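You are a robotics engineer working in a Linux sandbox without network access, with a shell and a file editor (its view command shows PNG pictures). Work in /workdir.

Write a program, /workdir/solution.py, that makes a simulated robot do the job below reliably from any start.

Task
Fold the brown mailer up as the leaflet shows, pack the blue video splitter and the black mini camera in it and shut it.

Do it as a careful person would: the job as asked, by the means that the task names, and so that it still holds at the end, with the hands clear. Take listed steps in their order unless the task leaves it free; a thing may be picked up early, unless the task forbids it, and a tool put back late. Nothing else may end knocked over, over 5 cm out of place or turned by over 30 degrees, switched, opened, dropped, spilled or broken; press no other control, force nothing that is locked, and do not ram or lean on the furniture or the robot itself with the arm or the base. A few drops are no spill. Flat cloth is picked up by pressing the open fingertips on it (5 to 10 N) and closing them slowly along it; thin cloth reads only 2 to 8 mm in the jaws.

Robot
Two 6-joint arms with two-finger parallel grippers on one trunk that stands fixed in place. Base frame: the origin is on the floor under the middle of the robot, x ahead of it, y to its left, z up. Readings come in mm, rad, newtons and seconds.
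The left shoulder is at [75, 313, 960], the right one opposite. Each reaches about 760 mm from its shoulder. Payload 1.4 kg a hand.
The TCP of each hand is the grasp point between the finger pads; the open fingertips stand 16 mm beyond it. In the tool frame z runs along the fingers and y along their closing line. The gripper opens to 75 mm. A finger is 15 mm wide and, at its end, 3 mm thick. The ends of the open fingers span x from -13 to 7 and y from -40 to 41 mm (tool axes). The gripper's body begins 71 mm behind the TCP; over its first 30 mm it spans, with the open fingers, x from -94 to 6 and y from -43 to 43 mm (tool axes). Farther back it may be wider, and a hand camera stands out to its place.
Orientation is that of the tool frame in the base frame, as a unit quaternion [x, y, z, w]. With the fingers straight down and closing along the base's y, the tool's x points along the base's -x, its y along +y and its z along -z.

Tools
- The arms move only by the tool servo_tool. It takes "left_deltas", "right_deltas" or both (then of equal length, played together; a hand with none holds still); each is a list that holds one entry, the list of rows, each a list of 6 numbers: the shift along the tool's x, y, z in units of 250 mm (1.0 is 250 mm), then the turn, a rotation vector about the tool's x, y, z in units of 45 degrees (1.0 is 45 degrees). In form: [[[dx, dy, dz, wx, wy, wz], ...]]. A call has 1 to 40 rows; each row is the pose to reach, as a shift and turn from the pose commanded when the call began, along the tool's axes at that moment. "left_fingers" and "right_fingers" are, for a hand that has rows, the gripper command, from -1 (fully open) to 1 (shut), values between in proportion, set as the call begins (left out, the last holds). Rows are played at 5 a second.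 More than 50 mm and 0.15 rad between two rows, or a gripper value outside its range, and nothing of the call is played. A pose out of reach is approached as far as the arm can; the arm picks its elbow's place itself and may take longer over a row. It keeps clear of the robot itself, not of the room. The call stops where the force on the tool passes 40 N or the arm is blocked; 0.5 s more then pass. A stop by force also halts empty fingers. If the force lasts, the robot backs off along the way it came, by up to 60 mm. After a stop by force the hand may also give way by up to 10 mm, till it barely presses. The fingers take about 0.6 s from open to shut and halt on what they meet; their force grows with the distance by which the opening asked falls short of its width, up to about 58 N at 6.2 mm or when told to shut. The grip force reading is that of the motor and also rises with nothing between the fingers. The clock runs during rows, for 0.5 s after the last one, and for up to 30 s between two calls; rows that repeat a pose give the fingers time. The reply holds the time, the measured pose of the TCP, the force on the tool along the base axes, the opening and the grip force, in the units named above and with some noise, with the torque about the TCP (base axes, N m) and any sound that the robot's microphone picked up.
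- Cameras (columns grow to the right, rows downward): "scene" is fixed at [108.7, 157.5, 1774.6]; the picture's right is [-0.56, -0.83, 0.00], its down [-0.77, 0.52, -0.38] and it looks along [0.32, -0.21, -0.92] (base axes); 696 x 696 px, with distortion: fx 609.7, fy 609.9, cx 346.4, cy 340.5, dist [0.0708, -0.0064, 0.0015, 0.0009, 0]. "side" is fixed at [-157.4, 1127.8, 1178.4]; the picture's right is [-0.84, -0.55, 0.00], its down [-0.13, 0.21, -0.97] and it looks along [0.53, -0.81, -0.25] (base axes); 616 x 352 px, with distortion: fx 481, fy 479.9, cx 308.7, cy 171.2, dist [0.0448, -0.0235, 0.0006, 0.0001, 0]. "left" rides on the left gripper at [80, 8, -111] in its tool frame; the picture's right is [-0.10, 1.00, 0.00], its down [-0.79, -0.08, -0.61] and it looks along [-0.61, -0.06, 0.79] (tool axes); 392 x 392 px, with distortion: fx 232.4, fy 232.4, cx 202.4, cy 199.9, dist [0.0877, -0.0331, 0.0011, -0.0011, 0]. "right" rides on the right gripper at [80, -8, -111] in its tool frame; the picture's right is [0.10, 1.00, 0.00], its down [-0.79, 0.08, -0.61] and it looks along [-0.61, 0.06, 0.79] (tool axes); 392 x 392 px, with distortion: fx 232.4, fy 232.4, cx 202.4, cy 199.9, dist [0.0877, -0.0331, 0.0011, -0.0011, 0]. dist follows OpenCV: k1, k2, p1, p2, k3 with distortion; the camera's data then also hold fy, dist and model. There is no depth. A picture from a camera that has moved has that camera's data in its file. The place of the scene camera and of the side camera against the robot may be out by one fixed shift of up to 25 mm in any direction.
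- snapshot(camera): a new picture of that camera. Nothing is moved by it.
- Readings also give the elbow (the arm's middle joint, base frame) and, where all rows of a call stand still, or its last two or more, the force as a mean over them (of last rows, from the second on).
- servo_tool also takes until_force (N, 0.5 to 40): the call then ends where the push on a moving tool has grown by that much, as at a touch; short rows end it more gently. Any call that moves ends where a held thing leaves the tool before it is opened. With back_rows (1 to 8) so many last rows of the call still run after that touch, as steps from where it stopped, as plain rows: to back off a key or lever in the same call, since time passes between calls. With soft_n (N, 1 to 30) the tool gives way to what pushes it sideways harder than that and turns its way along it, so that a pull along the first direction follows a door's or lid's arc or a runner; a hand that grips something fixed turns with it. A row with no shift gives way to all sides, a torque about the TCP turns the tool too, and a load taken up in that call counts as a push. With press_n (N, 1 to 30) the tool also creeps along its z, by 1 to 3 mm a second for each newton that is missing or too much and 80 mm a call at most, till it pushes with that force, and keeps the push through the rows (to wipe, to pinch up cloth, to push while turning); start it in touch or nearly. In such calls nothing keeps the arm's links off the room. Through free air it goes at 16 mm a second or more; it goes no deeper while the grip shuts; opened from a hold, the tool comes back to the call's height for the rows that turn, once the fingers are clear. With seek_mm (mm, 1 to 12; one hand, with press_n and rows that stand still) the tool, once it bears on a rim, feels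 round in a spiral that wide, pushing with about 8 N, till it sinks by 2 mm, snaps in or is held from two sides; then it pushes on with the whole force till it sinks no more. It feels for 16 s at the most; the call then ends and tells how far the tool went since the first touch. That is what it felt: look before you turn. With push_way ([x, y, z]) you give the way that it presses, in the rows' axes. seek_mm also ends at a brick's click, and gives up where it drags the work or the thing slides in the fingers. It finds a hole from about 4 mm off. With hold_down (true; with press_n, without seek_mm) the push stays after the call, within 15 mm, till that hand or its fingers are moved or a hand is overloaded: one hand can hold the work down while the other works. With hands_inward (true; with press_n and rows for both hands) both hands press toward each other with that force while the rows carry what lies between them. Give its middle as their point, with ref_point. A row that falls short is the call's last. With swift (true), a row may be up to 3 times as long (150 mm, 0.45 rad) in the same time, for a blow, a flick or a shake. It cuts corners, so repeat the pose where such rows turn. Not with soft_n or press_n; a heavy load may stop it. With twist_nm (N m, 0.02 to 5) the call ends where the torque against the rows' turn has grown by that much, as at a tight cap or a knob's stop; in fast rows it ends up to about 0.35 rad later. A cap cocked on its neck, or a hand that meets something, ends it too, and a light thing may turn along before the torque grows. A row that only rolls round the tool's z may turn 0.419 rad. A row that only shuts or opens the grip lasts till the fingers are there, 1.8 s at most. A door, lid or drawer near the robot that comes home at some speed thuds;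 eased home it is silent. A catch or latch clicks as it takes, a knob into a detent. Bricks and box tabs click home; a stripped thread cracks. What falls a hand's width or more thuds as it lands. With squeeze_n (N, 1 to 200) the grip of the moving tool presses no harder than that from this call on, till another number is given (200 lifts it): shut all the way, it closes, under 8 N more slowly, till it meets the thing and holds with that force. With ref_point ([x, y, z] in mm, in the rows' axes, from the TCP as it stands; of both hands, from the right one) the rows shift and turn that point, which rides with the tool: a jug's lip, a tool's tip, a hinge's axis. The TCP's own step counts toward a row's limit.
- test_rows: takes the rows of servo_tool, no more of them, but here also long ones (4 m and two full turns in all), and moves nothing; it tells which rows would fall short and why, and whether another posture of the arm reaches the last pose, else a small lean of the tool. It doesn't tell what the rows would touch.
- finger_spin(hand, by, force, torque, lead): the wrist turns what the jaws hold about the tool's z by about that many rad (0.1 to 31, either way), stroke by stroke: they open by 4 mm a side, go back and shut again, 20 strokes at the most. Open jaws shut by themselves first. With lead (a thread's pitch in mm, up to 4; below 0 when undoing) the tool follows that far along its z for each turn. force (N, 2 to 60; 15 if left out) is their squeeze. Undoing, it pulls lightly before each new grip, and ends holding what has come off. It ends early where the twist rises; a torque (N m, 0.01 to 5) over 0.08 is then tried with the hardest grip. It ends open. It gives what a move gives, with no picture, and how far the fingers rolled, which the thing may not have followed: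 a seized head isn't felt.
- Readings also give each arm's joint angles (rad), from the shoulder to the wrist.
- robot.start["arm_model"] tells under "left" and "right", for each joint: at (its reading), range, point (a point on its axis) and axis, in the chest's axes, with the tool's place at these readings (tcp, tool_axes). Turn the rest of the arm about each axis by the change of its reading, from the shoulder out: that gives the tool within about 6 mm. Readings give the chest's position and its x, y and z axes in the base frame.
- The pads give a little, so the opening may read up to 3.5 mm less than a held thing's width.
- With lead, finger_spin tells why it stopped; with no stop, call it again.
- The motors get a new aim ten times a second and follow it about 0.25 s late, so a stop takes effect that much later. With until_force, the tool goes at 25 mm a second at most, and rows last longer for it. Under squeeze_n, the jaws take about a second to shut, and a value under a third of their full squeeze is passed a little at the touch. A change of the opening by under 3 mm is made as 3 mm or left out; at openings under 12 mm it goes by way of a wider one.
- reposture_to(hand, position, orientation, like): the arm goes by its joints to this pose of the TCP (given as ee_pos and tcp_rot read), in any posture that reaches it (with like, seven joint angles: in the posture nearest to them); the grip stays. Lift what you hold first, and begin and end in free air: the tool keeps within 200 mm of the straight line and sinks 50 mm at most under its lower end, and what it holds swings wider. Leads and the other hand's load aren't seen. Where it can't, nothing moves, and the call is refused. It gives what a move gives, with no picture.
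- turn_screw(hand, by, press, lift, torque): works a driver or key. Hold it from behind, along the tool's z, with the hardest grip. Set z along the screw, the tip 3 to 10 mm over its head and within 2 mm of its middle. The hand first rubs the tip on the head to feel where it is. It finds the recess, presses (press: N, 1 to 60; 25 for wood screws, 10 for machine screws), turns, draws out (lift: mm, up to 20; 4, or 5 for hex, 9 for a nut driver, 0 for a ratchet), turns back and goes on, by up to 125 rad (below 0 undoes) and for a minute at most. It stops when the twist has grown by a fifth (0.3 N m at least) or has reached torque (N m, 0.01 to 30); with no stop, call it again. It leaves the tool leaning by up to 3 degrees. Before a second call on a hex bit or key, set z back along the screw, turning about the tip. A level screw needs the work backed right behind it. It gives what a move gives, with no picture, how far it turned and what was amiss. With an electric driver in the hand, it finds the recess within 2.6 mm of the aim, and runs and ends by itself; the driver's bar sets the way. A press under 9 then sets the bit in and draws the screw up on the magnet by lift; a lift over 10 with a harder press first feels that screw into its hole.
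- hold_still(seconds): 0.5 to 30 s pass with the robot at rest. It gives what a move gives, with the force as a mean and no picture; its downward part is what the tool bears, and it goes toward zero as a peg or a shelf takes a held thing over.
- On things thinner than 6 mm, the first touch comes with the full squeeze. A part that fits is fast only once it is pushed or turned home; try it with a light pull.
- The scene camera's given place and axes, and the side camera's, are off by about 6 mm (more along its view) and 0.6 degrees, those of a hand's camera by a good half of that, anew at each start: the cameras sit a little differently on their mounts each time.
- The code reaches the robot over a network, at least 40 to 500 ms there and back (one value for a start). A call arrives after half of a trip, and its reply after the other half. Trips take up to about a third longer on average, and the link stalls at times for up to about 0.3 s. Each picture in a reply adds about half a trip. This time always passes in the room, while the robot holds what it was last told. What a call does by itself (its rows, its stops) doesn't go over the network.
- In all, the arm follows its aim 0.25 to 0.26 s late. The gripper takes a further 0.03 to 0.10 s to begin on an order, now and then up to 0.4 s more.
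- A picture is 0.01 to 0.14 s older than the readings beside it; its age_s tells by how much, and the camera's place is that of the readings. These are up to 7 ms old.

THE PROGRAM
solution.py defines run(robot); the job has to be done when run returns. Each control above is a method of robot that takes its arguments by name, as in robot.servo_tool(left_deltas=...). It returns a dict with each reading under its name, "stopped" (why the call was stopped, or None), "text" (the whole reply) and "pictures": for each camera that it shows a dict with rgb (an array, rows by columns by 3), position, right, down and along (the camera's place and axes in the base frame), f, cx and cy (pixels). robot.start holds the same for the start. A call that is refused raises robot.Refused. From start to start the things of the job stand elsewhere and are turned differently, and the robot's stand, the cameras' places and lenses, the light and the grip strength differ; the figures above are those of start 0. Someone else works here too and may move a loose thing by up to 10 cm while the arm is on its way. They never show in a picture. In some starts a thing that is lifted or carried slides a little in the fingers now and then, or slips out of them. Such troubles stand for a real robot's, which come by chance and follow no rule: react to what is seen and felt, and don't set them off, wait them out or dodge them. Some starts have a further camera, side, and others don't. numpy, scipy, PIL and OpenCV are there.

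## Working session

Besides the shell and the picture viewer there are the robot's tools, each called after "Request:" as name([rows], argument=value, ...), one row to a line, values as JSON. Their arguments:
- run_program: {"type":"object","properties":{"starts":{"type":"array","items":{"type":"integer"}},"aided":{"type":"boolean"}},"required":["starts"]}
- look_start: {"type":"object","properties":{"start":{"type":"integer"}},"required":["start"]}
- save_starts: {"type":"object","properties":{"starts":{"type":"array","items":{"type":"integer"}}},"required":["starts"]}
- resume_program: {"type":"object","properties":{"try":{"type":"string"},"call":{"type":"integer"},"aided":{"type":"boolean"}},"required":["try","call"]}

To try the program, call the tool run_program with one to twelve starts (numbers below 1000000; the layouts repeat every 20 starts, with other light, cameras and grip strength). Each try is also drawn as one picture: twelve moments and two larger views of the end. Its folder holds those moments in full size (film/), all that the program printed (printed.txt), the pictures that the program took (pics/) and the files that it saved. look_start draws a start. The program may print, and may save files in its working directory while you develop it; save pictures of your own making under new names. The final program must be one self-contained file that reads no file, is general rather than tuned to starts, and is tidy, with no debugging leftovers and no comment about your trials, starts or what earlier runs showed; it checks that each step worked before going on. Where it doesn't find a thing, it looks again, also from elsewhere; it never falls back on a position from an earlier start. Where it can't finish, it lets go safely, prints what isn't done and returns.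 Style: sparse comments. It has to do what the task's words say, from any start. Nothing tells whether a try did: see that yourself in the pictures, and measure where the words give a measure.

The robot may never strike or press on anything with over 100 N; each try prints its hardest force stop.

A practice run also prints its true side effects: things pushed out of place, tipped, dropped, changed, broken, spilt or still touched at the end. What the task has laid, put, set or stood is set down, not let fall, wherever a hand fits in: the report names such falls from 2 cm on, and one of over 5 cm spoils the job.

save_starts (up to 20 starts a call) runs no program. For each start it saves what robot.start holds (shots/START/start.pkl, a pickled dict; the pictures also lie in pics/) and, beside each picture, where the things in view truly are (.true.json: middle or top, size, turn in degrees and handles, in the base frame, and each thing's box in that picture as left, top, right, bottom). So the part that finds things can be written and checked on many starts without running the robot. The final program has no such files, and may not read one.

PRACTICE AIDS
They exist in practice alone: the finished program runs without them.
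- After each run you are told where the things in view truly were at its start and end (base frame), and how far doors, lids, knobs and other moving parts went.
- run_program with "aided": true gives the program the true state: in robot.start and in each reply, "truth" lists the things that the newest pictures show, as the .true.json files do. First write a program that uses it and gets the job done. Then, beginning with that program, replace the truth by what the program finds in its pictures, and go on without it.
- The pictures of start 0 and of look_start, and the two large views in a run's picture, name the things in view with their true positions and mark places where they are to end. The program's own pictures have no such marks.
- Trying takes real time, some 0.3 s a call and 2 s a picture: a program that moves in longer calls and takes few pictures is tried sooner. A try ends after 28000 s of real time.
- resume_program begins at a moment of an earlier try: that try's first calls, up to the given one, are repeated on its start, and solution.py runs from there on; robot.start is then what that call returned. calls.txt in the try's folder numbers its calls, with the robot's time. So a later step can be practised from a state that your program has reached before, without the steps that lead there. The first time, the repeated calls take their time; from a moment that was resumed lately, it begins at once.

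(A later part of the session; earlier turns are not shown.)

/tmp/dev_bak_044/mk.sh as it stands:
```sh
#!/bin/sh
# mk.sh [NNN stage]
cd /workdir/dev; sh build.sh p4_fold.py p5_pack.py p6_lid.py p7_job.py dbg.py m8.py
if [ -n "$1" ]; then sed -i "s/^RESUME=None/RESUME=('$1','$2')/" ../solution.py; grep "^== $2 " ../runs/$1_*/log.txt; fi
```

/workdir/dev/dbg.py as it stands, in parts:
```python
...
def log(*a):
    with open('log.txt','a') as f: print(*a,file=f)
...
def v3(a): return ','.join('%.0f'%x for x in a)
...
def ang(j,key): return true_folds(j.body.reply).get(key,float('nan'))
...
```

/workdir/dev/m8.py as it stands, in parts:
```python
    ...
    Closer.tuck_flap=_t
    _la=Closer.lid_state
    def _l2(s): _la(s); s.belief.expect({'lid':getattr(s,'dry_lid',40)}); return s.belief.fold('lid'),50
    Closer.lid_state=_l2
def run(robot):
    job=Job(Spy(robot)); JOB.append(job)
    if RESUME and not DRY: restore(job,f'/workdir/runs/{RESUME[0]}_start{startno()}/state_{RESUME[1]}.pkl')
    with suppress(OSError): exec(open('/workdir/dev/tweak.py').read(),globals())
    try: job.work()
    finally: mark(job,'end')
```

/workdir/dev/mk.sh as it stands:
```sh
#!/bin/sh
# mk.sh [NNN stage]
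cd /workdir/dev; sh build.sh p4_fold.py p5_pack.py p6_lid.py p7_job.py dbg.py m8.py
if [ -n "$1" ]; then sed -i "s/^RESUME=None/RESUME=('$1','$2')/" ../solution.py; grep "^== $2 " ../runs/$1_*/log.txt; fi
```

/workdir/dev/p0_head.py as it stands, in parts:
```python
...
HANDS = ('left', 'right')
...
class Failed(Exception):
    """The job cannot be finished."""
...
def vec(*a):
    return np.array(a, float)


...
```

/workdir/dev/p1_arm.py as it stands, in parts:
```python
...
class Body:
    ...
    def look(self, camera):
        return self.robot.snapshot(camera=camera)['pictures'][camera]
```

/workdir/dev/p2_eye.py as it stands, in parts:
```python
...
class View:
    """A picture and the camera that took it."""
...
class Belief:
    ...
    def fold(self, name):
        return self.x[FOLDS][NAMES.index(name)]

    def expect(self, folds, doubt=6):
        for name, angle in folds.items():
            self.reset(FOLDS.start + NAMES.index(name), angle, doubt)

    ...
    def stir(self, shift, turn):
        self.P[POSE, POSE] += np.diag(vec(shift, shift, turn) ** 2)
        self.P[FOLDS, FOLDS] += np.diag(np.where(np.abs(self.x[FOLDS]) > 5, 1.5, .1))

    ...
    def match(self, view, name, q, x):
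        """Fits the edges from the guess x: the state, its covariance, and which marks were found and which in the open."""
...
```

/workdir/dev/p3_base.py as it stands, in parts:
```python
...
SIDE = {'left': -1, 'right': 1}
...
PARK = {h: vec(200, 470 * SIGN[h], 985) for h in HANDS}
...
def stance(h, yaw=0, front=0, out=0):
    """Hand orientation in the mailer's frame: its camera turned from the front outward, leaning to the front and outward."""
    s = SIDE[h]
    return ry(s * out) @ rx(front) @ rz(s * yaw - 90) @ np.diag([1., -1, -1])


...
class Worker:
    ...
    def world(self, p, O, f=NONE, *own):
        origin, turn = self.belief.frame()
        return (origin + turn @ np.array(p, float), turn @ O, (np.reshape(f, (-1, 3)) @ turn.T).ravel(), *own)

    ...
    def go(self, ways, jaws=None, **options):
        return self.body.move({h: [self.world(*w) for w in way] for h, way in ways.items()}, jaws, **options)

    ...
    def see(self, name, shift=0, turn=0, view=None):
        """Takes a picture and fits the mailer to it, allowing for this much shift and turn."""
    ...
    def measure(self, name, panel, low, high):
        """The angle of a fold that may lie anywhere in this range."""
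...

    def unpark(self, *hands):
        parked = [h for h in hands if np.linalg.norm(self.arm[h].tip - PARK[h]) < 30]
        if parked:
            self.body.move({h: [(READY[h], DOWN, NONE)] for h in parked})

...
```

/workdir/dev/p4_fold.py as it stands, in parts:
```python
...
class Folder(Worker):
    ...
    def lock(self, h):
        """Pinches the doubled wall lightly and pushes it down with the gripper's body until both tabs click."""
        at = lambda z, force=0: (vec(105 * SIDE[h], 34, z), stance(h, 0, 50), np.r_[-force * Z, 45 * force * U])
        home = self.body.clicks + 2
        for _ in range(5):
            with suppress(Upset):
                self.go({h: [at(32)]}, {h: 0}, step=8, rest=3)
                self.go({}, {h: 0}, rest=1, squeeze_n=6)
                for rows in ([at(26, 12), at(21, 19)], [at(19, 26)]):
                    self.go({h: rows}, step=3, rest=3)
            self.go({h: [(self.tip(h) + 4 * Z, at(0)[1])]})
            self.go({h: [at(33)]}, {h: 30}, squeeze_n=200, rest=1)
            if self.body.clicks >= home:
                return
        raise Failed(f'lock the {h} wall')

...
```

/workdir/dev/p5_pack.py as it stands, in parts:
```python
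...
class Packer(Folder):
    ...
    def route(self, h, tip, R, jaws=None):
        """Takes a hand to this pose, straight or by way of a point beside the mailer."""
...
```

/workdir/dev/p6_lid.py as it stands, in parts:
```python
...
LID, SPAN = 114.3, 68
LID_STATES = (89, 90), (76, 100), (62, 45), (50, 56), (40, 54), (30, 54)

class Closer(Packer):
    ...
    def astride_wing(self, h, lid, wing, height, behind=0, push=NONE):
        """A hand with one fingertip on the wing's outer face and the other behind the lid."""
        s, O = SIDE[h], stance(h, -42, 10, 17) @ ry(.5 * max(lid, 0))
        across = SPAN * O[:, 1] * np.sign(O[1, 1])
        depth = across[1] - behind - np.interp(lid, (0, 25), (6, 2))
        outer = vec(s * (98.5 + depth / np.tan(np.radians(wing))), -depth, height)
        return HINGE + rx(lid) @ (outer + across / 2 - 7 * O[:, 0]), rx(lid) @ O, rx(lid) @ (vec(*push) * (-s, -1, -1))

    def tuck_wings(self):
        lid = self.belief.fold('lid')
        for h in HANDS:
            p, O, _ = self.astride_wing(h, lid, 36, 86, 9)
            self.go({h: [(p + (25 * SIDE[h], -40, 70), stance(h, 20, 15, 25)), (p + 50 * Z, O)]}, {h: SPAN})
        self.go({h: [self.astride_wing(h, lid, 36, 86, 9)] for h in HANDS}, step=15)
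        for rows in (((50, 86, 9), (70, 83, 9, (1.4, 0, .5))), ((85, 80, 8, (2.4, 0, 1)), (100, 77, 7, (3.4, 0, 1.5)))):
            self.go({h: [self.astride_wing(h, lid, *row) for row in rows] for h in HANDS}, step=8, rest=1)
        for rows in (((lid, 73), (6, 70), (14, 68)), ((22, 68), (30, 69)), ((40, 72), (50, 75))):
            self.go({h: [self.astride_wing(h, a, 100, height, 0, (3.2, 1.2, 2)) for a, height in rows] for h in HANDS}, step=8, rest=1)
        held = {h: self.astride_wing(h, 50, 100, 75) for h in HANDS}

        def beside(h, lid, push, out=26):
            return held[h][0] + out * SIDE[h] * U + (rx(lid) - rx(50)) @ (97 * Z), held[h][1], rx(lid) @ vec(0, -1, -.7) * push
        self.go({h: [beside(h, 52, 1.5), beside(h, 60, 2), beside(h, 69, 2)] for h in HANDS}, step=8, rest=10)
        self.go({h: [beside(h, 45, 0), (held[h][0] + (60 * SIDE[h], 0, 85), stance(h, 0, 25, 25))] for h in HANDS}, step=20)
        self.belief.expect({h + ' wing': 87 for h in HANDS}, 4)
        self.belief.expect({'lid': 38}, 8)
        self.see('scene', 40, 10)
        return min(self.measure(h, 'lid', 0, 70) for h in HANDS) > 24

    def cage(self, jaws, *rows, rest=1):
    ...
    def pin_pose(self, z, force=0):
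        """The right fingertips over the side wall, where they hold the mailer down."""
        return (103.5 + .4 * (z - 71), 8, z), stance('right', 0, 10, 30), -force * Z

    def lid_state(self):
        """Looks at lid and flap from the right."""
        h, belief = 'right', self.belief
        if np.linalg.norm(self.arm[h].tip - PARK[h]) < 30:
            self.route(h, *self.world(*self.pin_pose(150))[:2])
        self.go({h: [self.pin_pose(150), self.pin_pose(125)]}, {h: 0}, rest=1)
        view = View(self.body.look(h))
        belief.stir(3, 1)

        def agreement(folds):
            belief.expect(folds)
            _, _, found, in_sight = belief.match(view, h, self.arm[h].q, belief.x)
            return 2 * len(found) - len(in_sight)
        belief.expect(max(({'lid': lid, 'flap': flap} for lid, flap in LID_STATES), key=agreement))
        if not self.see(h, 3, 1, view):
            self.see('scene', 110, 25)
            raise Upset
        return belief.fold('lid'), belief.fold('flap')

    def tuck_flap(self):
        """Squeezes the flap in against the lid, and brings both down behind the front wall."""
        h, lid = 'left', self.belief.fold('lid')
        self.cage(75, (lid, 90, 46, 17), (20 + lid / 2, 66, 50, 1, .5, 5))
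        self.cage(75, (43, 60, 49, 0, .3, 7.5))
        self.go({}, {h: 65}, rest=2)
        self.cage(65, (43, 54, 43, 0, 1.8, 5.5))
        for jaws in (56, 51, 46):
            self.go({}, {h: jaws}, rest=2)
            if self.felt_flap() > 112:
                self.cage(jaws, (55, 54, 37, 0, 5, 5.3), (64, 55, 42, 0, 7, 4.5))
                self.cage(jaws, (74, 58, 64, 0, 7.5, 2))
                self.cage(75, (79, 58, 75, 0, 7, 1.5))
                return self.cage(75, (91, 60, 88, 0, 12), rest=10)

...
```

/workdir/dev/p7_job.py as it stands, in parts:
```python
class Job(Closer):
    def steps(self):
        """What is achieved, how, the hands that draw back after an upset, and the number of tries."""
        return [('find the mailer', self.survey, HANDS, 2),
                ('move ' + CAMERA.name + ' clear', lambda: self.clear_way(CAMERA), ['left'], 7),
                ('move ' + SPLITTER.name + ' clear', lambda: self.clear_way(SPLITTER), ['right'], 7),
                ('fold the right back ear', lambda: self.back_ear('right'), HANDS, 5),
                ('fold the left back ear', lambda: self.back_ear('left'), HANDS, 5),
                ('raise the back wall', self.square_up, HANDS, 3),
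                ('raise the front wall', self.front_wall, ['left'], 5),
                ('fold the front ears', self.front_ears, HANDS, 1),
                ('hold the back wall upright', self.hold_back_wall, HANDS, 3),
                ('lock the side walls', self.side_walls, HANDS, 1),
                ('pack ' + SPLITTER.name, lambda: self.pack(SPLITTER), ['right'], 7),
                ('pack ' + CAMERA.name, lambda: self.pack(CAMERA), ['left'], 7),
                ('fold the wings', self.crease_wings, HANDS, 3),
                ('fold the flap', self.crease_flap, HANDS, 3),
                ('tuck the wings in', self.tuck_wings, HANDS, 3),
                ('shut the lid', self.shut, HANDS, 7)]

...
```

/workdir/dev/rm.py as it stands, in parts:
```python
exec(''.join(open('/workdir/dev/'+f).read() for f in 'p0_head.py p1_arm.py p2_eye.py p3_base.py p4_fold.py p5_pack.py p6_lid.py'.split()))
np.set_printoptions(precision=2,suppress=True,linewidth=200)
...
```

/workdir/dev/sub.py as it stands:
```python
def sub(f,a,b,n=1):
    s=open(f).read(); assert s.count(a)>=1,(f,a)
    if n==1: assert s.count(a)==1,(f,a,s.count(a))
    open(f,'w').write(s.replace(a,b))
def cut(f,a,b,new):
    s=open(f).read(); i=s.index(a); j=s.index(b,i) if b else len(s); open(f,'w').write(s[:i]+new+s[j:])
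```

```bash
cd /workdir/dev && python3 - <<'E'
from sub import *
sub('p3_base.py',"    def unpark(self","""    def choose(self, h, panels, states):
        \"\"\"Looks from a hand, and fits the one of these sets of angles that explains the picture best.\"\"\"
        belief, view = self.belief, View(self.body.look(h))
        belief.stir(3, 1)

        def agreement(folds):
            belief.expect(folds)
            _, _, found, in_sight = belief.match(view, h, self.arm[h].q, belief.x)
            return 2 * len(found) - len(in_sight)
        belief.expect(max((dict(zip(panels, state)) for state in states), key=agreement))
        if not self.see(h, 3, 1, view):
            self.see('scene', 110, 25)
            raise Upset
        return [belief.fold(panel) for panel in panels]

    def unpark(self""")
cut('p6_lid.py',"    def lid_state(","    def tuck_flap(","""    def lid_state(self):
        h = 'right'
        if np.linalg.norm(self.arm[h].tip - PARK[h]) < 30:
            self.route(h, *self.world(*self.pin_pose(150))[:2])
        self.go({h: [self.pin_pose(150), self.pin_pose(125)]}, {h: 0}, rest=1)
        return self.choose(h, ('lid', 'flap'), LID_STATES)

""")
sub('p6_lid.py',"LID_STATES = ","WING_STATES = (0, 53), (12, 60), (23, 25), (38, 10), (25, 87), (40, 87)\nLID_STATES = ")
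cut('p6_lid.py',"    def tuck_wings(","        self.go({h: [self.astride_wing(h, lid, 36, 86, 9)] for h in HANDS}, step=15)","""    def tuck_wings(self):
        watch = {h: (vec(150 * SIDE[h], 0, 215), stance(h, 15, 6, 27)) for h in HANDS}
        self.go({h: [watch[h]] for h in HANDS}, {h: SPAN for h in HANDS}, rest=1)
        wings = [self.choose(h, ('lid', h + ' wing'), WING_STATES)[1] for h in HANDS]
        lid = self.belief.fold('lid')
        if lid > 17:
            if min(wings) < 70:
                raise Failed('tuck the wings in')
            return True
        for h in HANDS:
            p, O, _ = self.astride_wing(h, lid, 36, 86, 9)
            self.go({h: [(p + (25 * SIDE[h], -40, 70), stance(h, 20, 15, 25)), (p + 50 * Z, O)]})
""")
sub('p6_lid.py',"""        return min(self.measure(h, 'lid', 0, 70) for h in HANDS) > 24
""","")
sub('p7_job.py',"self.tuck_wings, HANDS, 3)","self.tuck_wings, HANDS, 5)")
sub('p4_fold.py',"""            with suppress(Upset):
                self.go({h: [at(32)]}, {h: 0}, step=8, rest=3)
                self.go({}, {h: 0}, rest=1, squeeze_n=6)
                for rows in ([at(26, 12), at(21, 19)], [at(19, 26)]):
                    self.go({h: rows}, step=3, rest=3)
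""","""            with suppress(Upset):
                self.go({h: [at(32)]}, {h: 0}, step=8, rest=3)
                self.go({}, {h: 0}, rest=1, squeeze_n=6)
            for rows in ([at(26, 12), at(21, 19)], [at(19, 26)]):
                with suppress(Upset):
                    self.go({h: rows}, step=3, rest=3)
""")
sub('m8.py',"""    _la=Closer.lid_state
    def _l2(s): _la(s); s.belief.expect({'lid':getattr(s,'dry_lid',40)}); return s.belief.fold('lid'),50
    Closer.lid_state=_l2
""","""    def _l2(s,h,p,st):
        if p[1]=='flap': s.belief.expect({'lid':getattr(s,'dry_lid',40)})
        return [s.belief.fold(k) for k in p]
    Worker.choose=_l2
""")
sub('m8.py',"def run(robot):","""_ch=Worker.choose
def _c2(s,h,p,st):
    r=_ch(s,h,p,st); log('  CHOSE',h,p,v3(r),'true',v3([ang(s,k) for k in p])); return r
Worker.choose=_c2
def run(robot):""")
E
sh mk.sh && time python3 dry.py $(seq 0 19) 2>&1 | grep -v "grip\|lock" | cut -c1-200 | head -40
```

```text
The mailer is packed and shut.
start 0 time 559 calls 253
The mailer is packed and shut.
start 1 time 529 calls 241
The mailer is packed and shut.
start 2 time 551 calls 253
The mailer is packed and shut.
start 3 time 500 calls 229
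The mailer is packed and shut.
start 4 time 542 calls 248
The mailer is packed and shut.
start 5 time 527 calls 241
The mailer is packed and shut.
start 6 time 552 calls 253
The mailer is packed and shut.
start 7 time 532 calls 241
The mailer is packed and shut.
start 8 time 527 calls 241
The mailer is packed and shut.
start 9 time 531 calls 244
The mailer is packed and shut.
start 10 time 529 calls 241
The mailer is packed and shut.
start 11 time 556 calls 256
The mailer is packed and shut.
start 12 time 527 calls 241
The mailer is packed and shut.
start 13 time 535 calls 244
The mailer is packed and shut.
start 14 time 528 calls 241
The mailer is packed and shut.
start 15 time 503 calls 229
The mailer is packed and shut.
start 16 time 526 calls 241
The mailer is packed and shut.
start 17 time 558 calls 253
The mailer is packed and shut.
start 18 time 526 calls 241
The mailer is packed and shut.
start 19 time 530 calls 241
real	1m14.662s
user	1m13.711s
sys	0m0.876s
```

```bash
cd /workdir/dev && python3 - <<'E'
from sub import *
sub('p4_fold.py',"""            for rows in ([at(26, 12), at(21, 19)], [at(19, 26)]):
                with suppress(Upset):
                    self.go({h: rows}, step=3, rest=3)
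""","""                for rows in ([at(26, 12), at(21, 19)], [at(19, 26)]):
                    with suppress(Upset):
                        self.go({h: rows}, step=3, rest=3)
""")
E
sh mk.sh && python3 dry.py 0 | tail -2
```

```text
The mailer is packed and shut.
start 0 time 559 calls 253
```

Request:
run_program(starts=[312,313,314,315,316,317,318,319,320,328,331,322], aided=true)

```text
start 312: the program ran to its end; ended at 523 s after 291 calls; force stops 1, the hardest at 40 N; side effects: none; picture: runs/044_start312/film.png
truly, at the start (base frame, mm): brown mailer middle [328.0, 77.0, 741.0], turned -100.0 degrees; blue video splitter middle [557.0, -145.0, 750.0], turned 21.0 degrees; brown mailer inside top [332.0, 76.0, 743.0], turned -100.0 degrees; black mini camera middle [498.0, 303.0, 751.0], turned 96.0 degrees; folded work shorts middle [358.0, 578.0, 764.0], turned -89.0 degrees; folded work shorts middle [352.0, 570.0, 748.0], turned -91.0 degrees; top tool cabinet drawer middle [501.0, -600.0, 872.0], slid to 0.0 (shut 0.0, open 375.0); second tool cabinet drawer middle [501.0, -600.0, 779.0], slid to 0.0 (shut 0.0, open 375.0); brown mailer right inner wall middle [290.0, -136.0, 741.0], turned to 0.0 degrees (shut 90.0, open 0.0); brown mailer left inner wall middle [367.0, 290.0, 741.0], turned to 0.0 degrees (shut 90.0, open 0.0); third tool cabinet drawer middle [501.0, -600.0, 685.0], slid to 0.0 (shut 0.0, open 375.0); brown mailer right wall top middle [297.0, -100.0, 741.0], turned to 0.0 degrees (shut 90.0, open 0.0); brown mailer left wall top middle [360.0, 254.0, 741.0], turned to 0.0 degrees (shut 90.0, open 0.0); brown mailer left front ear middle [262.0, 222.0, 741.0], turned to -0.0 degrees (shut 90.0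, open 0.0); brown mailer right outer wall middle [303.0, -63.0, 741.0], turned to -0.0 degrees (shut 90.0, open 0.0); brown mailer left outer wall middle [354.0, 217.0, 741.0], turned to -0.0 degrees (shut 90.0, open 0.0)
truly, at the end (base frame, mm): brown mailer middle [364.0, 105.0, 741.0], turned -88.0 degrees; blue video splitter middle [383.0, 78.0, 753.0], turned 94.0 degrees; brown mailer inside top [368.0, 106.0, 743.0], turned -88.0 degrees; black mini camera middle [378.0, 168.0, 754.0], turned 3.0 degrees; folded work shorts middle [358.0, 578.0, 764.0], turned -89.0 degrees; folded work shorts middle [352.0, 570.0, 748.0], turned -91.0 degrees; top tool cabinet drawer middle [501.0, -600.0, 872.0], slid to 0.0 (shut 0.0, open 375.0); brown mailer left wall top middle [359.0, 210.0, 810.0], turned to 88.6 degrees (shut 90.0, open 0.0); brown mailer left front ear middle [327.0, 209.0, 774.0], turned to 89.5 degrees (shut 90.0, open 0.0); brown mailer left outer wall middle [359.0, 214.0, 776.0], turned to 89.6 degrees (shut 90.0, open 0.0); brown mailer left inner wall middle [360.0, 207.0, 776.0], turned to 90.8 degrees (shut 90.0, open 0.0); brown mailer left lid wing middle [361.0, 203.0, 782.0], turned to 89.1 degrees (shut 90.0, open 0.0); second tool cabinet drawer middle [501.0, -600.0, 779.0], slid to 0.0 (shut 0.0, open 375.0); brown mailer left back ear middle [391.0, 212.0, 774.0], turned to 89.5 degrees (shut 90.0, open 0.0); brown mailer front wall middle [305.0, 103.0, 775.0], turned to 89.3 degrees (shut 90.0, open 0.0)
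truly, parts that move: top tool cabinet drawer slides from 0 (shut) to 375 (open) mm: 0 at the start, 0 to 0 on the way, 0 at the end; second tool cabinet drawer slides from 0 (shut) to 375 (open) mm: 0 at the start, 0 to 0 on the way, 0 at the end; brown mailer right inner wall turns from 90 (shut) to 0 (open) degrees: 0 at the start, 0 to 104.5 on the way, 86.2 at the end; brown mailer left inner wall turns from 90 (shut) to 0 (open) degrees: 0 at the start, 0 to 104.3 on the way, 90.8 at the end; third tool cabinet drawer slides from 0 (shut) to 375 (open) mm: 0 at the start, 0 to 0 on the way, 0 at the end; brown mailer right wall top turns from 90 (shut) to 0 (open) degrees: 0 at the start, -0.1 to 98.2 on the way, 94.1 at the end; brown mailer left wall top turns from 90 (shut) to 0 (open) degrees: 0 at the start, 0 to 97.8 on the way, 88.6 at the end; brown mailer left front ear turns from 90 (shut) to 0 (open) degrees: -0 at the start, -77.9 to 172 on the way, 89.5 at the end
The mailer is packed and shut.

start 313: the program ran to its end; ended at 550 s after 304 calls; force stops 0; side effects: none; picture: runs/044_start313/film.png
truly, at the start (base frame, mm): brown mailer middle [376.0, 4.0, 741.0], turned -97.0 degrees; blue video splitter middle [643.0, -294.0, 750.0], turned -82.0 degrees; brown mailer inside top [380.0, 3.0, 743.0], turned -97.0 degrees; black mini camera middle [660.0, 191.0, 751.0], turned 100.0 degrees; brown mailer left front ear middle [301.0, 146.0, 741.0], turned to -0.0 degrees (shut 90.0, open 0.0); brown mailer left outer wall middle [394.0, 145.0, 741.0], turned to -0.0 degrees (shut 90.0, open 0.0); brown mailer left wall top middle [398.0, 182.0, 741.0], turned to 0.0 degrees (shut 90.0, open 0.0); brown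 mailer left inner wall middle [403.0, 219.0, 741.0], turned to 0.0 degrees (shut 90.0, open 0.0); brown mailer front wall middle [284.0, 16.0, 741.0], turned to 0.0 degrees (shut 90.0, open 0.0); brown mailer left back ear middle [483.0, 123.0, 741.0], turned to 0.0 degrees (shut 90.0, open 0.0); brown mailer back wall middle [468.0, -8.0, 741.0], turned to -0.0 degrees (shut 90.0, open 0.0); brown mailer right front ear middle [268.0, -115.0, 741.0], turned to -0.0 degrees (shut 90.0, open 0.0); brown mailer right inner wall middle [348.0, -211.0, 741.0], turned to 0.0 degrees (shut 90.0, open 0.0); brown mailer left lid wing middle [574.0, 102.0, 741.0], turned to 0.0 degrees (shut 90.0, open 0.0); brown mailer right outer wall middle [358.0, -137.0, 741.0], turned to -0.0 degrees (shut 90.0, open 0.0); brown mailer lid middle [559.0, -19.0, 741.0], turned to -0.0 degrees (shut 90.0, open 0.0)
truly, at the end (base frame, mm): brown mailer middle [406.0, -14.0, 741.0], turned -88.0 degrees; blue video splitter middle [429.0, -35.0, 753.0], turned 94.0 degrees; brown mailer inside top [410.0, -14.0, 743.0], turned -88.0 degrees; black mini camera middle [421.0, 44.0, 754.0], turned 1.0 degrees; folded work shorts middle [408.0, 428.0, 764.0], turned -89.0 degrees; folded work shorts middle [402.0, 419.0, 748.0], turned -91.0 degrees; brown mailer right wall top middle [411.0, -119.0, 809.0], turned to 91.0 degrees (shut 90.0, open 0.0)
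truly, parts that move: brown mailer left front ear turns from 90 (shut) to 0 (open) degrees: -0 at the start, -76.3 to 172 on the way, 89.5 at the end; brown mailer left outer wall turns from 90 (shut) to 0 (open) degrees: -0 at the start, -0.1 to 90.4 on the way, 89.6 at the end; brown mailer left wall top turns from 90 (shut) to 0 (open) degrees: 0 at the start, 0 to 97.6 on the way, 88.1 at the end; brown mailer left inner wall turns from 90 (shut) to 0 (open) degrees: 0 at the start, 0 to 111.6 on the way, 91.1 at the end; brown mailer front wall turns from 90 (shut) to 0 (open) degrees: 0 at the start, 0 to 160.7 on the way, 89.3 at the end; brown mailer left back ear turns from 90 (shut) to 0 (open) degrees: 0 at the start, 0 to 172 on the way, 89.5 at the end; brown mailer back wall turns from 90 (shut) to 0 (open) degrees: -0 at the start, -0 to 91.1 on the way, 91.1 at the end; brown mailer right front ear turns from 90 (shut) to 0 (open) degrees: -0 at the start, -76.3 to 172 on the way, 89.5 at the end
The mailer is packed and shut.

start 314: the program ran to its end; ended at 66 s after 35 calls; force stops 1, the hardest at 44 N; side effects: none; picture: runs/044_start314/film.png
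truly, at the start (base frame, mm): brown mailer middle [342.0, 9.0, 741.0], turned -75.0 degrees; blue video splitter middle [620.0, -125.0, 750.0], turned 54.0 degrees; brown mailer inside top [345.0, 10.0, 743.0], turned -75.0 degrees; black mini camera middle [486.0, 288.0, 751.0], turned 45.0 degrees; folded work shorts middle [408.0, 578.0, 764.0], turned -89.0 degrees; folded work shorts middle [402.0, 569.0, 748.0], turned -91.0 degrees; top tool cabinet drawer middle [551.0, -600.0, 872.0], slid to 0.0 (shut 0.0, open 375.0); brown mailer left inner wall middle [286.0, 219.0, 741.0], turned to 0.0 degrees (shut 90.0, open 0.0); brown mailer right inner wall middle [397.0, -200.0, 741.0], turned to 0.0 degrees (shut 90.0, open 0.0); brown mailer left wall top middle [295.0, 183.0, 741.0], turned to 0.0 degrees (shut 90.0, open 0.0); second tool cabinet drawer middle [551.0, -600.0, 779.0], slid to 0.0 (shut 0.0, open 375.0); brown mailer right wall top middle [388.0, -165.0, 741.0], turned to 0.0 degrees (shut 90.0, open 0.0); brown mailer right front ear middle [287.0, -141.0, 741.0], turned to -0.0 degrees (shut 90.0, open 0.0); brown mailer left outer wall middle [305.0, 147.0, 741.0], turned to -0.0 degrees (shut 90.0, open 0.0); brown mailer left back ear middle [396.0, 160.0, 741.0], turned to 0.0 degrees (shut 90.0, open 0.0); brown mailer right outer wall middle [378.0, -128.0, 741.0], turned to -0.0 degrees (shut 90.0, open 0.0)
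truly, at the end (base frame, mm): brown mailer middle [342.0, 9.0, 741.0], turned -75.0 degrees; blue video splitter middle [620.0, -125.0, 750.0], turned 54.0 degrees; brown mailer inside top [345.0, 10.0, 743.0], turned -75.0 degrees; black mini camera middle [520.0, 315.0, 751.0], turned 65.0 degrees; brown mailer right inner wall middle [397.0, -200.0, 741.0], turned to 0.0 degrees (shut 90.0, open 0.0); brown mailer right wall top middle [388.0, -165.0, 741.0], turned to 0.0 degrees (shut 90.0, open 0.0); brown mailer right front ear middle [287.0, -141.0, 741.0], turned to -0.0 degrees (shut 90.0, open 0.0); brown mailer right outer wall middle [378.0, -128.0, 741.0], turned to -0.0 degrees (shut 90.0, open 0.0); brown mailer right back ear middle [464.0, -94.0, 741.0], turned to 0.0 degrees (shut 90.0, open 0.0); folded work shorts middle [408.0, 578.0, 764.0], turned -89.0 degrees; folded work shorts middle [402.0, 569.0, 748.0], turned -91.0 degrees; top tool cabinet drawer middle [551.0, -600.0, 872.0], slid to -0.0 (shut 0.0, open 375.0); brown mailer left inner wall middle [286.0, 219.0, 741.0], turned to 0.0 degrees (shut 90.0, open 0.0); brown mailer front wall middle [252.0, -15.0, 741.0], turned to 0.0 degrees (shut 90.0, open 0.0); second tool cabinet drawer middle [551.0, -600.0, 779.0], slid to 0.0 (shut 0.0, open 375.0); brown mailer right lid wing middle [552.0, -61.0, 741.0], turned to 0.0 degrees (shut 90.0, open 0.0)
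truly, parts that move: top tool cabinet drawer slides from 0 (shut) to 375 (open) mm: 0 at the start, 0 to 0 on the way, -0 at the end; brown mailer left inner wall turns from 90 (shut) to 0 (open) degrees: 0 at the start, 0 to 0 on the way, 0 at the end; brown mailer right inner wall turns from 90 (shut) to 0 (open) degrees: 0 at the start, 0 to 0 on the way, 0 at the end; brown mailer left wall top turns from 90 (shut) to 0 (open) degrees: 0 at the start, 0 to 0 on the way, 0 at the end; second tool cabinet drawer slides from 0 (shut) to 375 (open) mm: 0 at the start, 0 to 0 on the way, 0 at the end; brown mailer right wall top turns from 90 (shut) to 0 (open) degrees: 0 at the start, 0 to 0 on the way, 0 at the end; brown mailer right front ear turns from 90 (shut) to 0 (open) degrees: -0 at the start, -0 to -0 on the way, -0 at the end; brown mailer left outer wall turns from 90 (shut) to 0 (open) degrees: -0 at the start, -0 to -0 on the way, -0 at the end
Stopped at: reach the mini camera. Not done: move the mini camera clear, move the video splitter clear, fold the right back ear, fold the left back ear, raise the back wall, raise the front wall, fold the front ears, hold the back wall upright, lock the side walls, pack the video splitter, pack the mini camera, fold the wings, fold the flap, tuck the wings in, shut the lid

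start 315: the program ran to its end; ended at 406 s after 188 calls; force stops 0; side effects: none; picture: runs/044_start315/film.png
truly, at the start (base frame, mm): brown mailer middle [331.0, 102.0, 741.0], turned -71.0 degrees; blue video splitter middle [534.0, -201.0, 750.0], turned -43.0 degrees; brown mailer inside top [335.0, 104.0, 743.0], turned -71.0 degrees; black mini camera middle [622.0, 301.0, 751.0], turned -115.0 degrees; folded work shorts middle [358.0, 528.0, 764.0], turned -89.0 degrees; folded work shorts middle [352.0, 519.0, 748.0], turned -91.0 degrees; top tool cabinet drawer middle [501.0, -650.0, 872.0], slid to 0.0 (shut 0.0, open 375.0); brown mailer left inner wall middle [260.0, 307.0, 741.0], turned to 0.0 degrees (shut 90.0, open 0.0); second tool cabinet drawer middle [501.0, -650.0, 779.0], slid to 0.0 (shut 0.0, open 375.0); brown mailer left wall top middle [272.0, 272.0, 741.0], turned to 0.0 degrees (shut 90.0, open 0.0); brown mailer left back ear middle [375.0, 256.0, 741.0], turned to 0.0 degrees (shut 90.0, open 0.0); brown mailer left outer wall middle [284.0, 237.0, 741.0], turned to -0.0 degrees (shut 90.0, open 0.0); brown mailer left lid wing middle [465.0, 278.0, 741.0], turned to 0.0 degrees (shut 90.0, open 0.0); brown mailer right inner wall middle [402.0, -102.0, 741.0], turned to 0.0 degrees (shut 90.0, open 0.0); third tool cabinet drawer middle [501.0, -650.0, 685.0], slid to 0.0 (shut 0.0, open 375.0); brown mailer right wall top middle [390.0, -68.0, 741.0], turned to 0.0 degrees (shut 90.0, open 0.0)
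truly, at the end (base frame, mm): brown mailer middle [367.0, 37.0, 742.0], turned -79.0 degrees; blue video splitter middle [534.0, -201.0, 750.0], turned -43.0 degrees; brown mailer inside top [371.0, 37.0, 743.0], turned -79.0 degrees; black mini camera middle [622.0, 301.0, 751.0], turned -115.0 degrees; folded work shorts middle [358.0, 528.0, 764.0], turned -89.0 degrees; folded work shorts middle [352.0, 519.0, 748.0], turned -91.0 degrees; brown mailer left inner wall middle [339.0, 175.0, 830.0], turned to 49.1 degrees (shut 90.0, open 0.0); top tool cabinet drawer middle [501.0, -650.0, 872.0], slid to 0.0 (shut 0.0, open 375.0); brown mailer left wall top middle [337.0, 187.0, 797.0], turned to 15.9 degrees (shut 90.0, open 0.0); brown mailer left outer wall middle [341.0, 164.0, 768.0], turned to 49.9 degrees (shut 90.0, open 0.0); second tool cabinet drawer middle [501.0, -650.0, 779.0], slid to 0.0 (shut 0.0, open 375.0); brown mailer left front ear middle [316.0, 132.0, 773.0], turned to 93.5 degrees (shut 90.0, open 0.0); brown mailer left back ear middle [407.0, 158.0, 783.0], turned to 76.4 degrees (shut 90.0, open 0.0); brown mailer left lid wing middle [486.0, 185.0, 832.0], turned to -0.3 degrees (shut 90.0, open 0.0); brown mailer right inner wall middle [409.0, -173.0, 767.0], turned to -0.0 degrees (shut 90.0, open 0.0)
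truly, parts that move: top tool cabinet drawer slides from 0 (shut) to 375 (open) mm: 0 at the start, 0 to 0 on the way, 0 at the end; brown mailer left inner wall turns from 90 (shut) to 0 (open) degrees: 0 at the start, 0 to 94.1 on the way, 49.1 at the end; second tool cabinet drawer slides from 0 (shut) to 375 (open) mm: 0 at the start, 0 to 0 on the way, 0 at the end; brown mailer left wall top turns from 90 (shut) to 0 (open) degrees: 0 at the start, 0 to 35.5 on the way, 15.9 at the end; brown mailer left back ear turns from 90 (shut) to 0 (open) degrees: 0 at the start, 0 to 172 on the way, 76.4 at the end; brown mailer left outer wall turns from 90 (shut) to 0 (open) degrees: -0 at the start, -0.1 to 90.5 on the way, 49.9 at the end; brown mailer left lid wing turns from 90 (shut) to 0 (open) degrees: 0 at the start, -0.4 to 0.1 on the way, -0.3 at the end; brown mailer right inner wall turns from 90 (shut) to 0 (open) degrees: 0 at the start, -0.1 to 0 on the way, -0 at the end
Stopped at: lock the left wall. Not done: lock the side walls, pack the video splitter, pack the mini camera, fold the wings, fold the flap, tuck the wings in, shut the lid

start 316: the program ran to its end; ended at 576 s after 315 calls; force stops 0; side effects: none; picture: runs/044_start316/film.png
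truly, at the start (base frame, mm): brown mailer middle [378.0, 26.0, 741.0], turned -106.0 degrees; blue video splitter middle [544.0, -216.0, 750.0], turned -139.0 degrees; brown mailer inside top [382.0, 25.0, 743.0], turned -106.0 degrees; black mini camera middle [607.0, 178.0, 751.0], turned 2.0 degrees; folded work shorts middle [458.0, 528.0, 764.0], turned -89.0 degrees; folded work shorts middle [452.0, 519.0, 748.0], turned -91.0 degrees; top tool cabinet drawer middle [601.0, -650.0, 872.0], slid to 0.0 (shut 0.0, open 375.0); second tool cabinet drawer middle [601.0, -650.0, 779.0], slid to 0.0 (shut 0.0, open 375.0); brown mailer left inner wall middle [439.0, 234.0, 741.0], turned to 0.0 degrees (shut 90.0, open 0.0); brown mailer right inner wall middle [318.0, -182.0, 741.0], turned to 0.0 degrees (shut 90.0, open 0.0); brown mailer left wall top middle [429.0, 199.0, 741.0], turned to 0.0 degrees (shut 90.0, open 0.0); third tool cabinet drawer middle [601.0, -650.0, 685.0], slid to 0.0 (shut 0.0, open 375.0); brown mailer left front ear middle [327.0, 178.0, 741.0], turned to -0.0 degrees (shut 90.0, open 0.0); brown mailer right wall top middle [328.0, -146.0, 741.0], turned to 0.0 degrees (shut 90.0, open 0.0); brown mailer left outer wall middle [418.0, 163.0, 741.0], turned to -0.0 degrees (shut 90.0, open 0.0)
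truly, at the end (base frame, mm): brown mailer middle [385.0, 67.0, 741.0], turned -90.0 degrees; blue video splitter middle [403.0, 45.0, 753.0], turned -89.0 degrees; brown mailer inside top [389.0, 67.0, 743.0], turned -90.0 degrees; black mini camera middle [402.0, 126.0, 754.0], turned -91.0 degrees; folded work shorts middle [458.0, 528.0, 764.0], turned -89.0 degrees; folded work shorts middle [452.0, 519.0, 748.0], turned -91.0 degrees; brown mailer left wall top middle [386.0, 172.0, 810.0], turned to 88.6 degrees (shut 90.0, open 0.0); brown mailer left front ear middle [353.0, 172.0, 774.0], turned to 89.5 degrees (shut 90.0, open 0.0); brown mailer left outer wall middle [386.0, 175.0, 776.0], turned to 89.6 degrees (shut 90.0, open 0.0); brown mailer left inner wall middle [386.0, 168.0, 776.0], turned to 90.8 degrees (shut 90.0, open 0.0); brown mailer left lid wing middle [387.0, 164.0, 782.0], turned to 89.1 degrees (shut 90.0, open 0.0); brown mailer left back ear middle [418.0, 172.0, 774.0], turned to 89.5 degrees (shut 90.0, open 0.0)
truly, parts that move: top tool cabinet drawer slides from 0 (shut) to 375 (open) mm: 0 at the start, 0 to 0 on the way, 0 at the end; second tool cabinet drawer slides from 0 (shut) to 375 (open) mm: 0 at the start, 0 to 0 on the way, 0 at the end; brown mailer left inner wall turns from 90 (shut) to 0 (open) degrees: 0 at the start, 0 to 110.3 on the way, 90.8 at the end; brown mailer right inner wall turns from 90 (shut) to 0 (open) degrees: 0 at the start, -0.1 to 110.1 on the way, 90.6 at the end; brown mailer left wall top turns from 90 (shut) to 0 (open) degrees: 0 at the start, 0 to 98.1 on the way, 88.6 at the end; third tool cabinet drawer slides from 0 (shut) to 375 (open) mm: 0 at the start, 0 to 0 on the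 way, 0 at the end; brown mailer left front ear turns from 90 (shut) to 0 (open) degrees: -0 at the start, -76.6 to 172 on the way, 89.5 at the end; brown mailer right wall top turns from 90 (shut) to 0 (open) degrees: 0 at the start, -0.1 to 98.2 on the way, 89.2 at the end
The mailer is packed and shut.

start 317: the program ran to its end; ended at 549 s after 290 calls; force stops 1, the hardest at 40 N; side effects: none; picture: runs/044_start317/film.png
truly, at the start (base frame, mm): brown mailer middle [376.0, 7.0, 741.0], turned -82.0 degrees; blue video splitter middle [632.0, -157.0, 750.0], turned -105.0 degrees; brown mailer inside top [380.0, 7.0, 743.0], turned -82.0 degrees; black mini camera middle [455.0, 233.0, 751.0], turned 6.0 degrees; top tool cabinet drawer middle [551.0, -650.0, 872.0], slid to 0.0 (shut 0.0, open 375.0); folded work shorts middle [408.0, 528.0, 764.0], turned -89.0 degrees; second tool cabinet drawer middle [551.0, -650.0, 779.0], slid to 0.0 (shut 0.0, open 375.0); folded work shorts middle [402.0, 520.0, 748.0], turned -91.0 degrees; third tool cabinet drawer middle [551.0, -650.0, 685.0], slid to 0.0 (shut 0.0, open 375.0); brown mailer left inner wall middle [346.0, 221.0, 741.0], turned to 0.0 degrees (shut 90.0, open 0.0); brown mailer right inner wall middle [407.0, -208.0, 741.0], turned to 0.0 degrees (shut 90.0, open 0.0); brown mailer left wall top middle [351.0, 185.0, 741.0], turned to 0.0 degrees (shut 90.0, open 0.0); brown mailer right wall top middle [401.0, -171.0, 741.0], turned to 0.0 degrees (shut 90.0, open 0.0); brown mailer left outer wall middle [356.0, 148.0, 741.0], turned to -0.0 degrees (shut 90.0, open 0.0); brown mailer right front ear middle [304.0, -136.0, 741.0], turned to -0.0 degrees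 (shut 90.0, open 0.0); brown mailer right outer wall middle [396.0, -134.0, 741.0], turned to -0.0 degrees (shut 90.0, open 0.0)
truly, at the end (base frame, mm): brown mailer middle [440.0, 76.0, 741.0], turned -51.0 degrees; blue video splitter middle [699.0, -148.0, 750.0], turned -43.0 degrees; brown mailer inside top [443.0, 78.0, 743.0], turned -51.0 degrees; black mini camera middle [523.0, 275.0, 751.0], turned -115.0 degrees; folded work shorts middle [408.0, 528.0, 764.0], turned -89.0 degrees; folded work shorts middle [402.0, 520.0, 748.0], turned -91.0 degrees; brown mailer left lid wing middle [411.0, 209.0, 867.0], turned to -1.0 degrees (shut 90.0, open 0.0); brown mailer left wall top middle [374.0, 158.0, 810.0], turned to 89.8 degrees (shut 90.0, open 0.0); brown mailer left outer wall middle [372.0, 161.0, 776.0], turned to 89.6 degrees (shut 90.0, open 0.0); brown mailer left back ear middle [400.0, 179.0, 774.0], turned to 89.5 degrees (shut 90.0, open 0.0); top tool cabinet drawer middle [551.0, -650.0, 872.0], slid to 0.0 (shut 0.0, open 375.0); brown mailer left inner wall middle [377.0, 155.0, 776.0], turned to 89.6 degrees (shut 90.0, open 0.0); brown mailer left front ear middle [349.0, 138.0, 774.0], turned to 89.5 degrees (shut 90.0, open 0.0)
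truly, parts that move: top tool cabinet drawer slides from 0 (shut) to 375 (open) mm: 0 at the start, 0 to 0 on the way, 0 at the end; second tool cabinet drawer slides from 0 (shut) to 375 (open) mm: 0 at the start, 0 to 0 on the way, 0 at the end; third tool cabinet drawer slides from 0 (shut) to 375 (open) mm: 0 at the start, 0 to 0 on the way, 0 at the end; brown mailer left inner wall turns from 90 (shut) to 0 (open) degrees: 0 at the start, 0 to 105.5 on the way, 89.6 at the end; brown mailer right inner wall turns from 90 (shut) to 0 (open) degrees: 0 at the start, -0.1 to 107.6 on the way, 89.9 at the end; brown mailer left wall top turns from 90 (shut) to 0 (open) degrees: 0 at the start, 0 to 98 on the way, 89.8 at the end; brown mailer right wall top turns from 90 (shut) to 0 (open) degrees: 0 at the start, -0.1 to 98.2 on the way, 89.5 at the end; brown mailer left outer wall turns from 90 (shut) to 0 (open) degrees: -0 at the start, -0 to 90.4 on the way, 89.6 at the end
Stopped at: pack the video splitter. Not done: pack the video splitter, pack the mini camera, fold the wings, fold the flap, tuck the wings in, shut the lid

start 318: the program ran to its end; ended at 481 s after 289 calls; force stops 0; side effects: none; picture: runs/044_start318/film.png
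truly, at the start (base frame, mm): brown mailer middle [365.0, 9.0, 741.0], turned -107.0 degrees; blue video splitter middle [589.0, -233.0, 750.0], turned -14.0 degrees; brown mailer inside top [369.0, 8.0, 743.0], turned -107.0 degrees; black mini camera middle [626.0, 153.0, 751.0], turned 52.0 degrees; folded work shorts middle [408.0, 478.0, 764.0], turned -89.0 degrees; folded work shorts middle [402.0, 469.0, 748.0], turned -91.0 degrees; brown mailer right inner wall middle [301.0, -198.0, 741.0], turned to 0.0 degrees (shut 90.0, open 0.0); brown mailer left inner wall middle [430.0, 216.0, 741.0], turned to 0.0 degrees (shut 90.0, open 0.0); top tool cabinet drawer middle [551.0, -700.0, 872.0], slid to 0.0 (shut 0.0, open 375.0); brown mailer left front ear middle [317.0, 162.0, 741.0], turned to -0.0 degrees (shut 90.0, open 0.0); brown mailer right wall top middle [312.0, -162.0, 741.0], turned to 0.0 degrees (shut 90.0, open 0.0); brown mailer left wall top middle [419.0, 181.0, 741.0], turned to 0.0 degrees (shut 90.0, open 0.0); brown mailer right outer wall middle [323.0, -127.0, 741.0], turned to -0.0 degrees (shut 90.0, open 0.0); brown mailer left outer wall middle [408.0, 145.0, 741.0], turned to -0.0 degrees (shut 90.0, open 0.0); second tool cabinet drawer middle [551.0, -700.0, 779.0], slid to 0.0 (shut 0.0, open 375.0); brown mailer right back ear middle [414.0, -143.0, 741.0], turned to 0.0 degrees (shut 90.0, open 0.0)
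truly, at the end (base frame, mm): brown mailer middle [419.0, 17.0, 741.0], turned -86.0 degrees; blue video splitter middle [441.0, -6.0, 753.0], turned 94.0 degrees; brown mailer inside top [423.0, 17.0, 743.0], turned -86.0 degrees; black mini camera middle [431.0, 75.0, 754.0], turned 4.0 degrees; folded work shorts middle [408.0, 478.0, 764.0], turned -89.0 degrees; folded work shorts middle [402.0, 469.0, 748.0], turned -91.0 degrees; top tool cabinet drawer middle [551.0, -700.0, 872.0], slid to 0.0 (shut 0.0, open 375.0); brown mailer left lid wing middle [451.0, 132.0, 868.0], turned to 52.0 degrees (shut 90.0, open 0.0)
truly, parts that move: brown mailer right inner wall turns from 90 (shut) to 0 (open) degrees: 0 at the start, 0 to 111.2 on the way, 92.8 at the end; brown mailer left inner wall turns from 90 (shut) to 0 (open) degrees: 0 at the start, 0 to 112.3 on the way, 91.6 at the end; top tool cabinet drawer slides from 0 (shut) to 375 (open) mm: 0 at the start, 0 to 0 on the way, 0 at the end; brown mailer left front ear turns from 90 (shut) to 0 (open) degrees: -0 at the start, -76.6 to 172 on the way, 89.5 at the end; brown mailer right wall top turns from 90 (shut) to 0 (open) degrees: 0 at the start, 0 to 98 on the way, 86.6 at the end; brown mailer left wall top turns from 90 (shut) to 0 (open) degrees: 0 at the start, 0 to 97.9 on the way, 87.7 at the end; brown mailer right outer wall turns from 90 (shut) to 0 (open) degrees: -0 at the start, -0.1 to 90.4 on the way, 89.6 at the end; brown mailer left outer wall turns from 90 (shut) to 0 (open) degrees: -0 at the start, -0.1 to 90.4 on the way, 89.6 at the end
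Stopped at: fold the flap. Not done: fold the flap, tuck the wings in, shut the lid

start 319: the program ran to its end; ended at 323 s after 179 calls; force stops 1, the hardest at 40 N; side effects: none; picture: runs/044_start319/film.png
truly, at the start (base frame, mm): brown mailer middle [388.0, 49.0, 741.0], turned -106.0 degrees; blue video splitter middle [599.0, -200.0, 750.0], turned 143.0 degrees; brown mailer inside top [392.0, 48.0, 743.0], turned -106.0 degrees; black mini camera middle [556.0, 269.0, 751.0], turned 23.0 degrees; top tool cabinet drawer middle [551.0, -650.0, 872.0], slid to 0.0 (shut 0.0, open 375.0); folded work shorts middle [408.0, 528.0, 764.0], turned -89.0 degrees; folded work shorts middle [402.0, 519.0, 748.0], turned -91.0 degrees; second tool cabinet drawer middle [551.0, -650.0, 779.0], slid to 0.0 (shut 0.0, open 375.0); third tool cabinet drawer middle [551.0, -650.0, 685.0], slid to 0.0 (shut 0.0, open 375.0); brown mailer left front ear middle [336.0, 201.0, 741.0], turned to -0.0 degrees (shut 90.0, open 0.0); brown mailer left inner wall middle [447.0, 258.0, 741.0], turned to 0.0 degrees (shut 90.0, open 0.0); brown mailer right inner wall middle [329.0, -159.0, 741.0], turned to 0.0 degrees (shut 90.0, open 0.0); brown mailer left wall top middle [437.0, 222.0, 741.0], turned to 0.0 degrees (shut 90.0, open 0.0); brown mailer right wall top middle [339.0, -124.0, 741.0], turned to 0.0 degrees (shut 90.0, open 0.0); brown mailer left outer wall middle [427.0, 186.0, 741.0], turned to -0.0 degrees (shut 90.0, open 0.0); fourth tool cabinet drawer middle [551.0, -650.0, 592.0], slid to 0.0 (shut 0.0, open 375.0)
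truly, at the end (base frame, mm): brown mailer middle [415.0, 67.0, 776.0], turned -87.0 degrees; blue video splitter middle [593.0, -199.0, 750.0], turned -154.0 degrees; brown mailer inside top [419.0, 67.0, 775.0], turned -87.0 degrees; black mini camera middle [556.0, 269.0, 751.0], turned 23.0 degrees; folded work shorts middle [408.0, 528.0, 764.0], turned -89.0 degrees; folded work shorts middle [402.0, 519.0, 748.0], turned -91.0 degrees; brown mailer left inner wall middle [419.0, 281.0, 798.0], turned to 0.0 degrees (shut 90.0, open 0.0); brown mailer left wall top middle [416.0, 245.0, 791.0], turned to 0.1 degrees (shut 90.0, open 0.0); brown mailer left outer wall middle [412.0, 209.0, 783.0], turned to 14.7 degrees (shut 90.0, open 0.0); top tool cabinet drawer middle [551.0, -650.0, 872.0], slid to 0.0 (shut 0.0, open 375.0); brown mailer left front ear middle [402.0, 170.0, 823.0], turned to 92.9 degrees (shut 90.0, open 0.0); brown mailer right inner wall middle [442.0, -145.0, 797.0], turned to -0.0 degrees (shut 90.0, open 0.0); second tool cabinet drawer middle [551.0, -650.0, 779.0], slid to 0.0 (shut 0.0, open 375.0)
truly, parts that move: top tool cabinet drawer slides from 0 (shut) to 375 (open) mm: 0 at the start, 0 to 0 on the way, 0 at the end; second tool cabinet drawer slides from 0 (shut) to 375 (open) mm: 0 at the start, 0 to 0 on the way, 0 at the end; third tool cabinet drawer slides from 0 (shut) to 375 (open) mm: 0 at the start, 0 to 0 on the way, 0 at the end; brown mailer left front ear turns from 90 (shut) to 0 (open) degrees: -0 at the start, -77.4 to 172 on the way, 92.9 at the end; brown mailer left inner wall turns from 90 (shut) to 0 (open) degrees: 0 at the start, 0 to 0.1 on the way, 0 at the end; brown mailer right inner wall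 turns from 90 (shut) to 0 (open) degrees: 0 at the start, 0 to 0 on the way, -0 at the end; brown mailer left wall top turns from 90 (shut) to 0 (open) degrees: 0 at the start, 0 to 0.1 on the way, 0.1 at the end; brown mailer right wall top turns from 90 (shut) to 0 (open) degrees: 0 at the start, -0.1 to 0 on the way, -0.1 at the end
Stopped at: the back wall was not raised. Not done: hold the back wall upright, lock the side walls, pack the video splitter, pack the mini camera, fold the wings, fold the flap, tuck the wings in, shut the lid

start 320: the program ran to its end; ended at 565 s after 315 calls; force stops 0; side effects: none; picture: runs/044_start320/film.png
truly, at the start (base frame, mm): brown mailer middle [388.0, 78.0, 741.0], turned -107.0 degrees; blue video splitter middle [634.0, -148.0, 750.0], turned 117.0 degrees; brown mailer inside top [392.0, 77.0, 743.0], turned -107.0 degrees; black mini camera middle [640.0, 245.0, 751.0], turned -14.0 degrees; brown mailer front wall middle [299.0, 105.0, 741.0], turned to 0.0 degrees (shut 90.0, open 0.0); brown mailer left front ear middle [337.0, 230.0, 741.0], turned to -0.0 degrees (shut 90.0, open 0.0); brown mailer left outer wall middle [428.0, 215.0, 741.0], turned to -0.0 degrees (shut 90.0, open 0.0); brown mailer left wall top middle [439.0, 251.0, 741.0], turned to 0.0 degrees (shut 90.0, open 0.0); brown mailer left inner wall middle [450.0, 286.0, 741.0], turned to 0.0 degrees (shut 90.0, open 0.0); brown mailer right front ear middle [263.0, -21.0, 741.0], turned to -0.0 degrees (shut 90.0, open 0.0); brown mailer left back ear middle [513.0, 178.0, 741.0], turned to 0.0 degrees (shut 90.0, open 0.0); brown mailer back wall middle [477.0, 52.0, 741.0], turned to -0.0 degrees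 (shut 90.0, open 0.0); top tool cabinet drawer middle [551.0, -600.0, 872.0], slid to 0.0 (shut 0.0, open 375.0); brown mailer right outer wall middle [347.0, -58.0, 741.0], turned to -0.0 degrees (shut 90.0, open 0.0); brown mailer right wall top middle [337.0, -94.0, 741.0], turned to 0.0 degrees (shut 90.0, open 0.0); brown mailer right back ear middle [438.0, -74.0, 741.0], turned to 0.0 degrees (shut 90.0, open 0.0)
truly, at the end (base frame, mm): brown mailer middle [373.0, 96.0, 741.0], turned -89.0 degrees; blue video splitter middle [393.0, 77.0, 753.0], turned -91.0 degrees; brown mailer inside top [377.0, 96.0, 743.0], turned -89.0 degrees; black mini camera middle [391.0, 156.0, 754.0], turned 173.0 degrees; folded work shorts middle [408.0, 578.0, 764.0], turned -89.0 degrees; folded work shorts middle [402.0, 569.0, 748.0], turned -91.0 degrees; brown mailer left wall top middle [371.0, 201.0, 810.0], turned to 88.1 degrees (shut 90.0, open 0.0); brown mailer left front ear middle [338.0, 200.0, 774.0], turned to 89.5 degrees (shut 90.0, open 0.0); brown mailer left outer wall middle [371.0, 204.0, 776.0], turned to 89.6 degrees (shut 90.0, open 0.0); brown mailer left inner wall middle [371.0, 197.0, 776.0], turned to 91.3 degrees (shut 90.0, open 0.0); brown mailer left lid wing middle [373.0, 193.0, 782.0], turned to 89.1 degrees (shut 90.0, open 0.0); brown mailer left back ear middle [403.0, 201.0, 774.0], turned to 89.5 degrees (shut 90.0, open 0.0); top tool cabinet drawer middle [551.0, -600.0, 872.0], slid to 0.0 (shut 0.0, open 375.0); second tool cabinet drawer middle [551.0, -600.0, 779.0], slid to 0.0 (shut 0.0, open 375.0)
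truly, parts that move: brown mailer front wall turns from 90 (shut) to 0 (open) degrees: 0 at the start, 0 to 160.8 on the way, 89.4 at the end; brown mailer left front ear turns from 90 (shut) to 0 (open) degrees: -0 at the start, -76.6 to 172 on the way, 89.5 at the end; brown mailer left outer wall turns from 90 (shut) to 0 (open) degrees: -0 at the start, -0.1 to 90.4 on the way, 89.6 at the end; brown mailer left wall top turns from 90 (shut) to 0 (open) degrees: 0 at the start, 0 to 97.7 on the way, 88.1 at the end; brown mailer left inner wall turns from 90 (shut) to 0 (open) degrees: 0 at the start, 0 to 110.5 on the way, 91.3 at the end; brown mailer right front ear turns from 90 (shut) to 0 (open) degrees: -0 at the start, -76.6 to 172 on the way, 89.9 at the end; brown mailer left back ear turns from 90 (shut) to 0 (open) degrees: 0 at the start, 0 to 172 on the way, 89.5 at the end; brown mailer back wall turns from 90 (shut) to 0 (open) degrees: -0 at the start, -0 to 91.7 on the way, 91 at the end
The mailer is packed and shut.

start 328: the program ran to its end; ended at 521 s after 312 calls; force stops 1, the hardest at 40 N; side effects: none; picture: runs/044_start328/film.png
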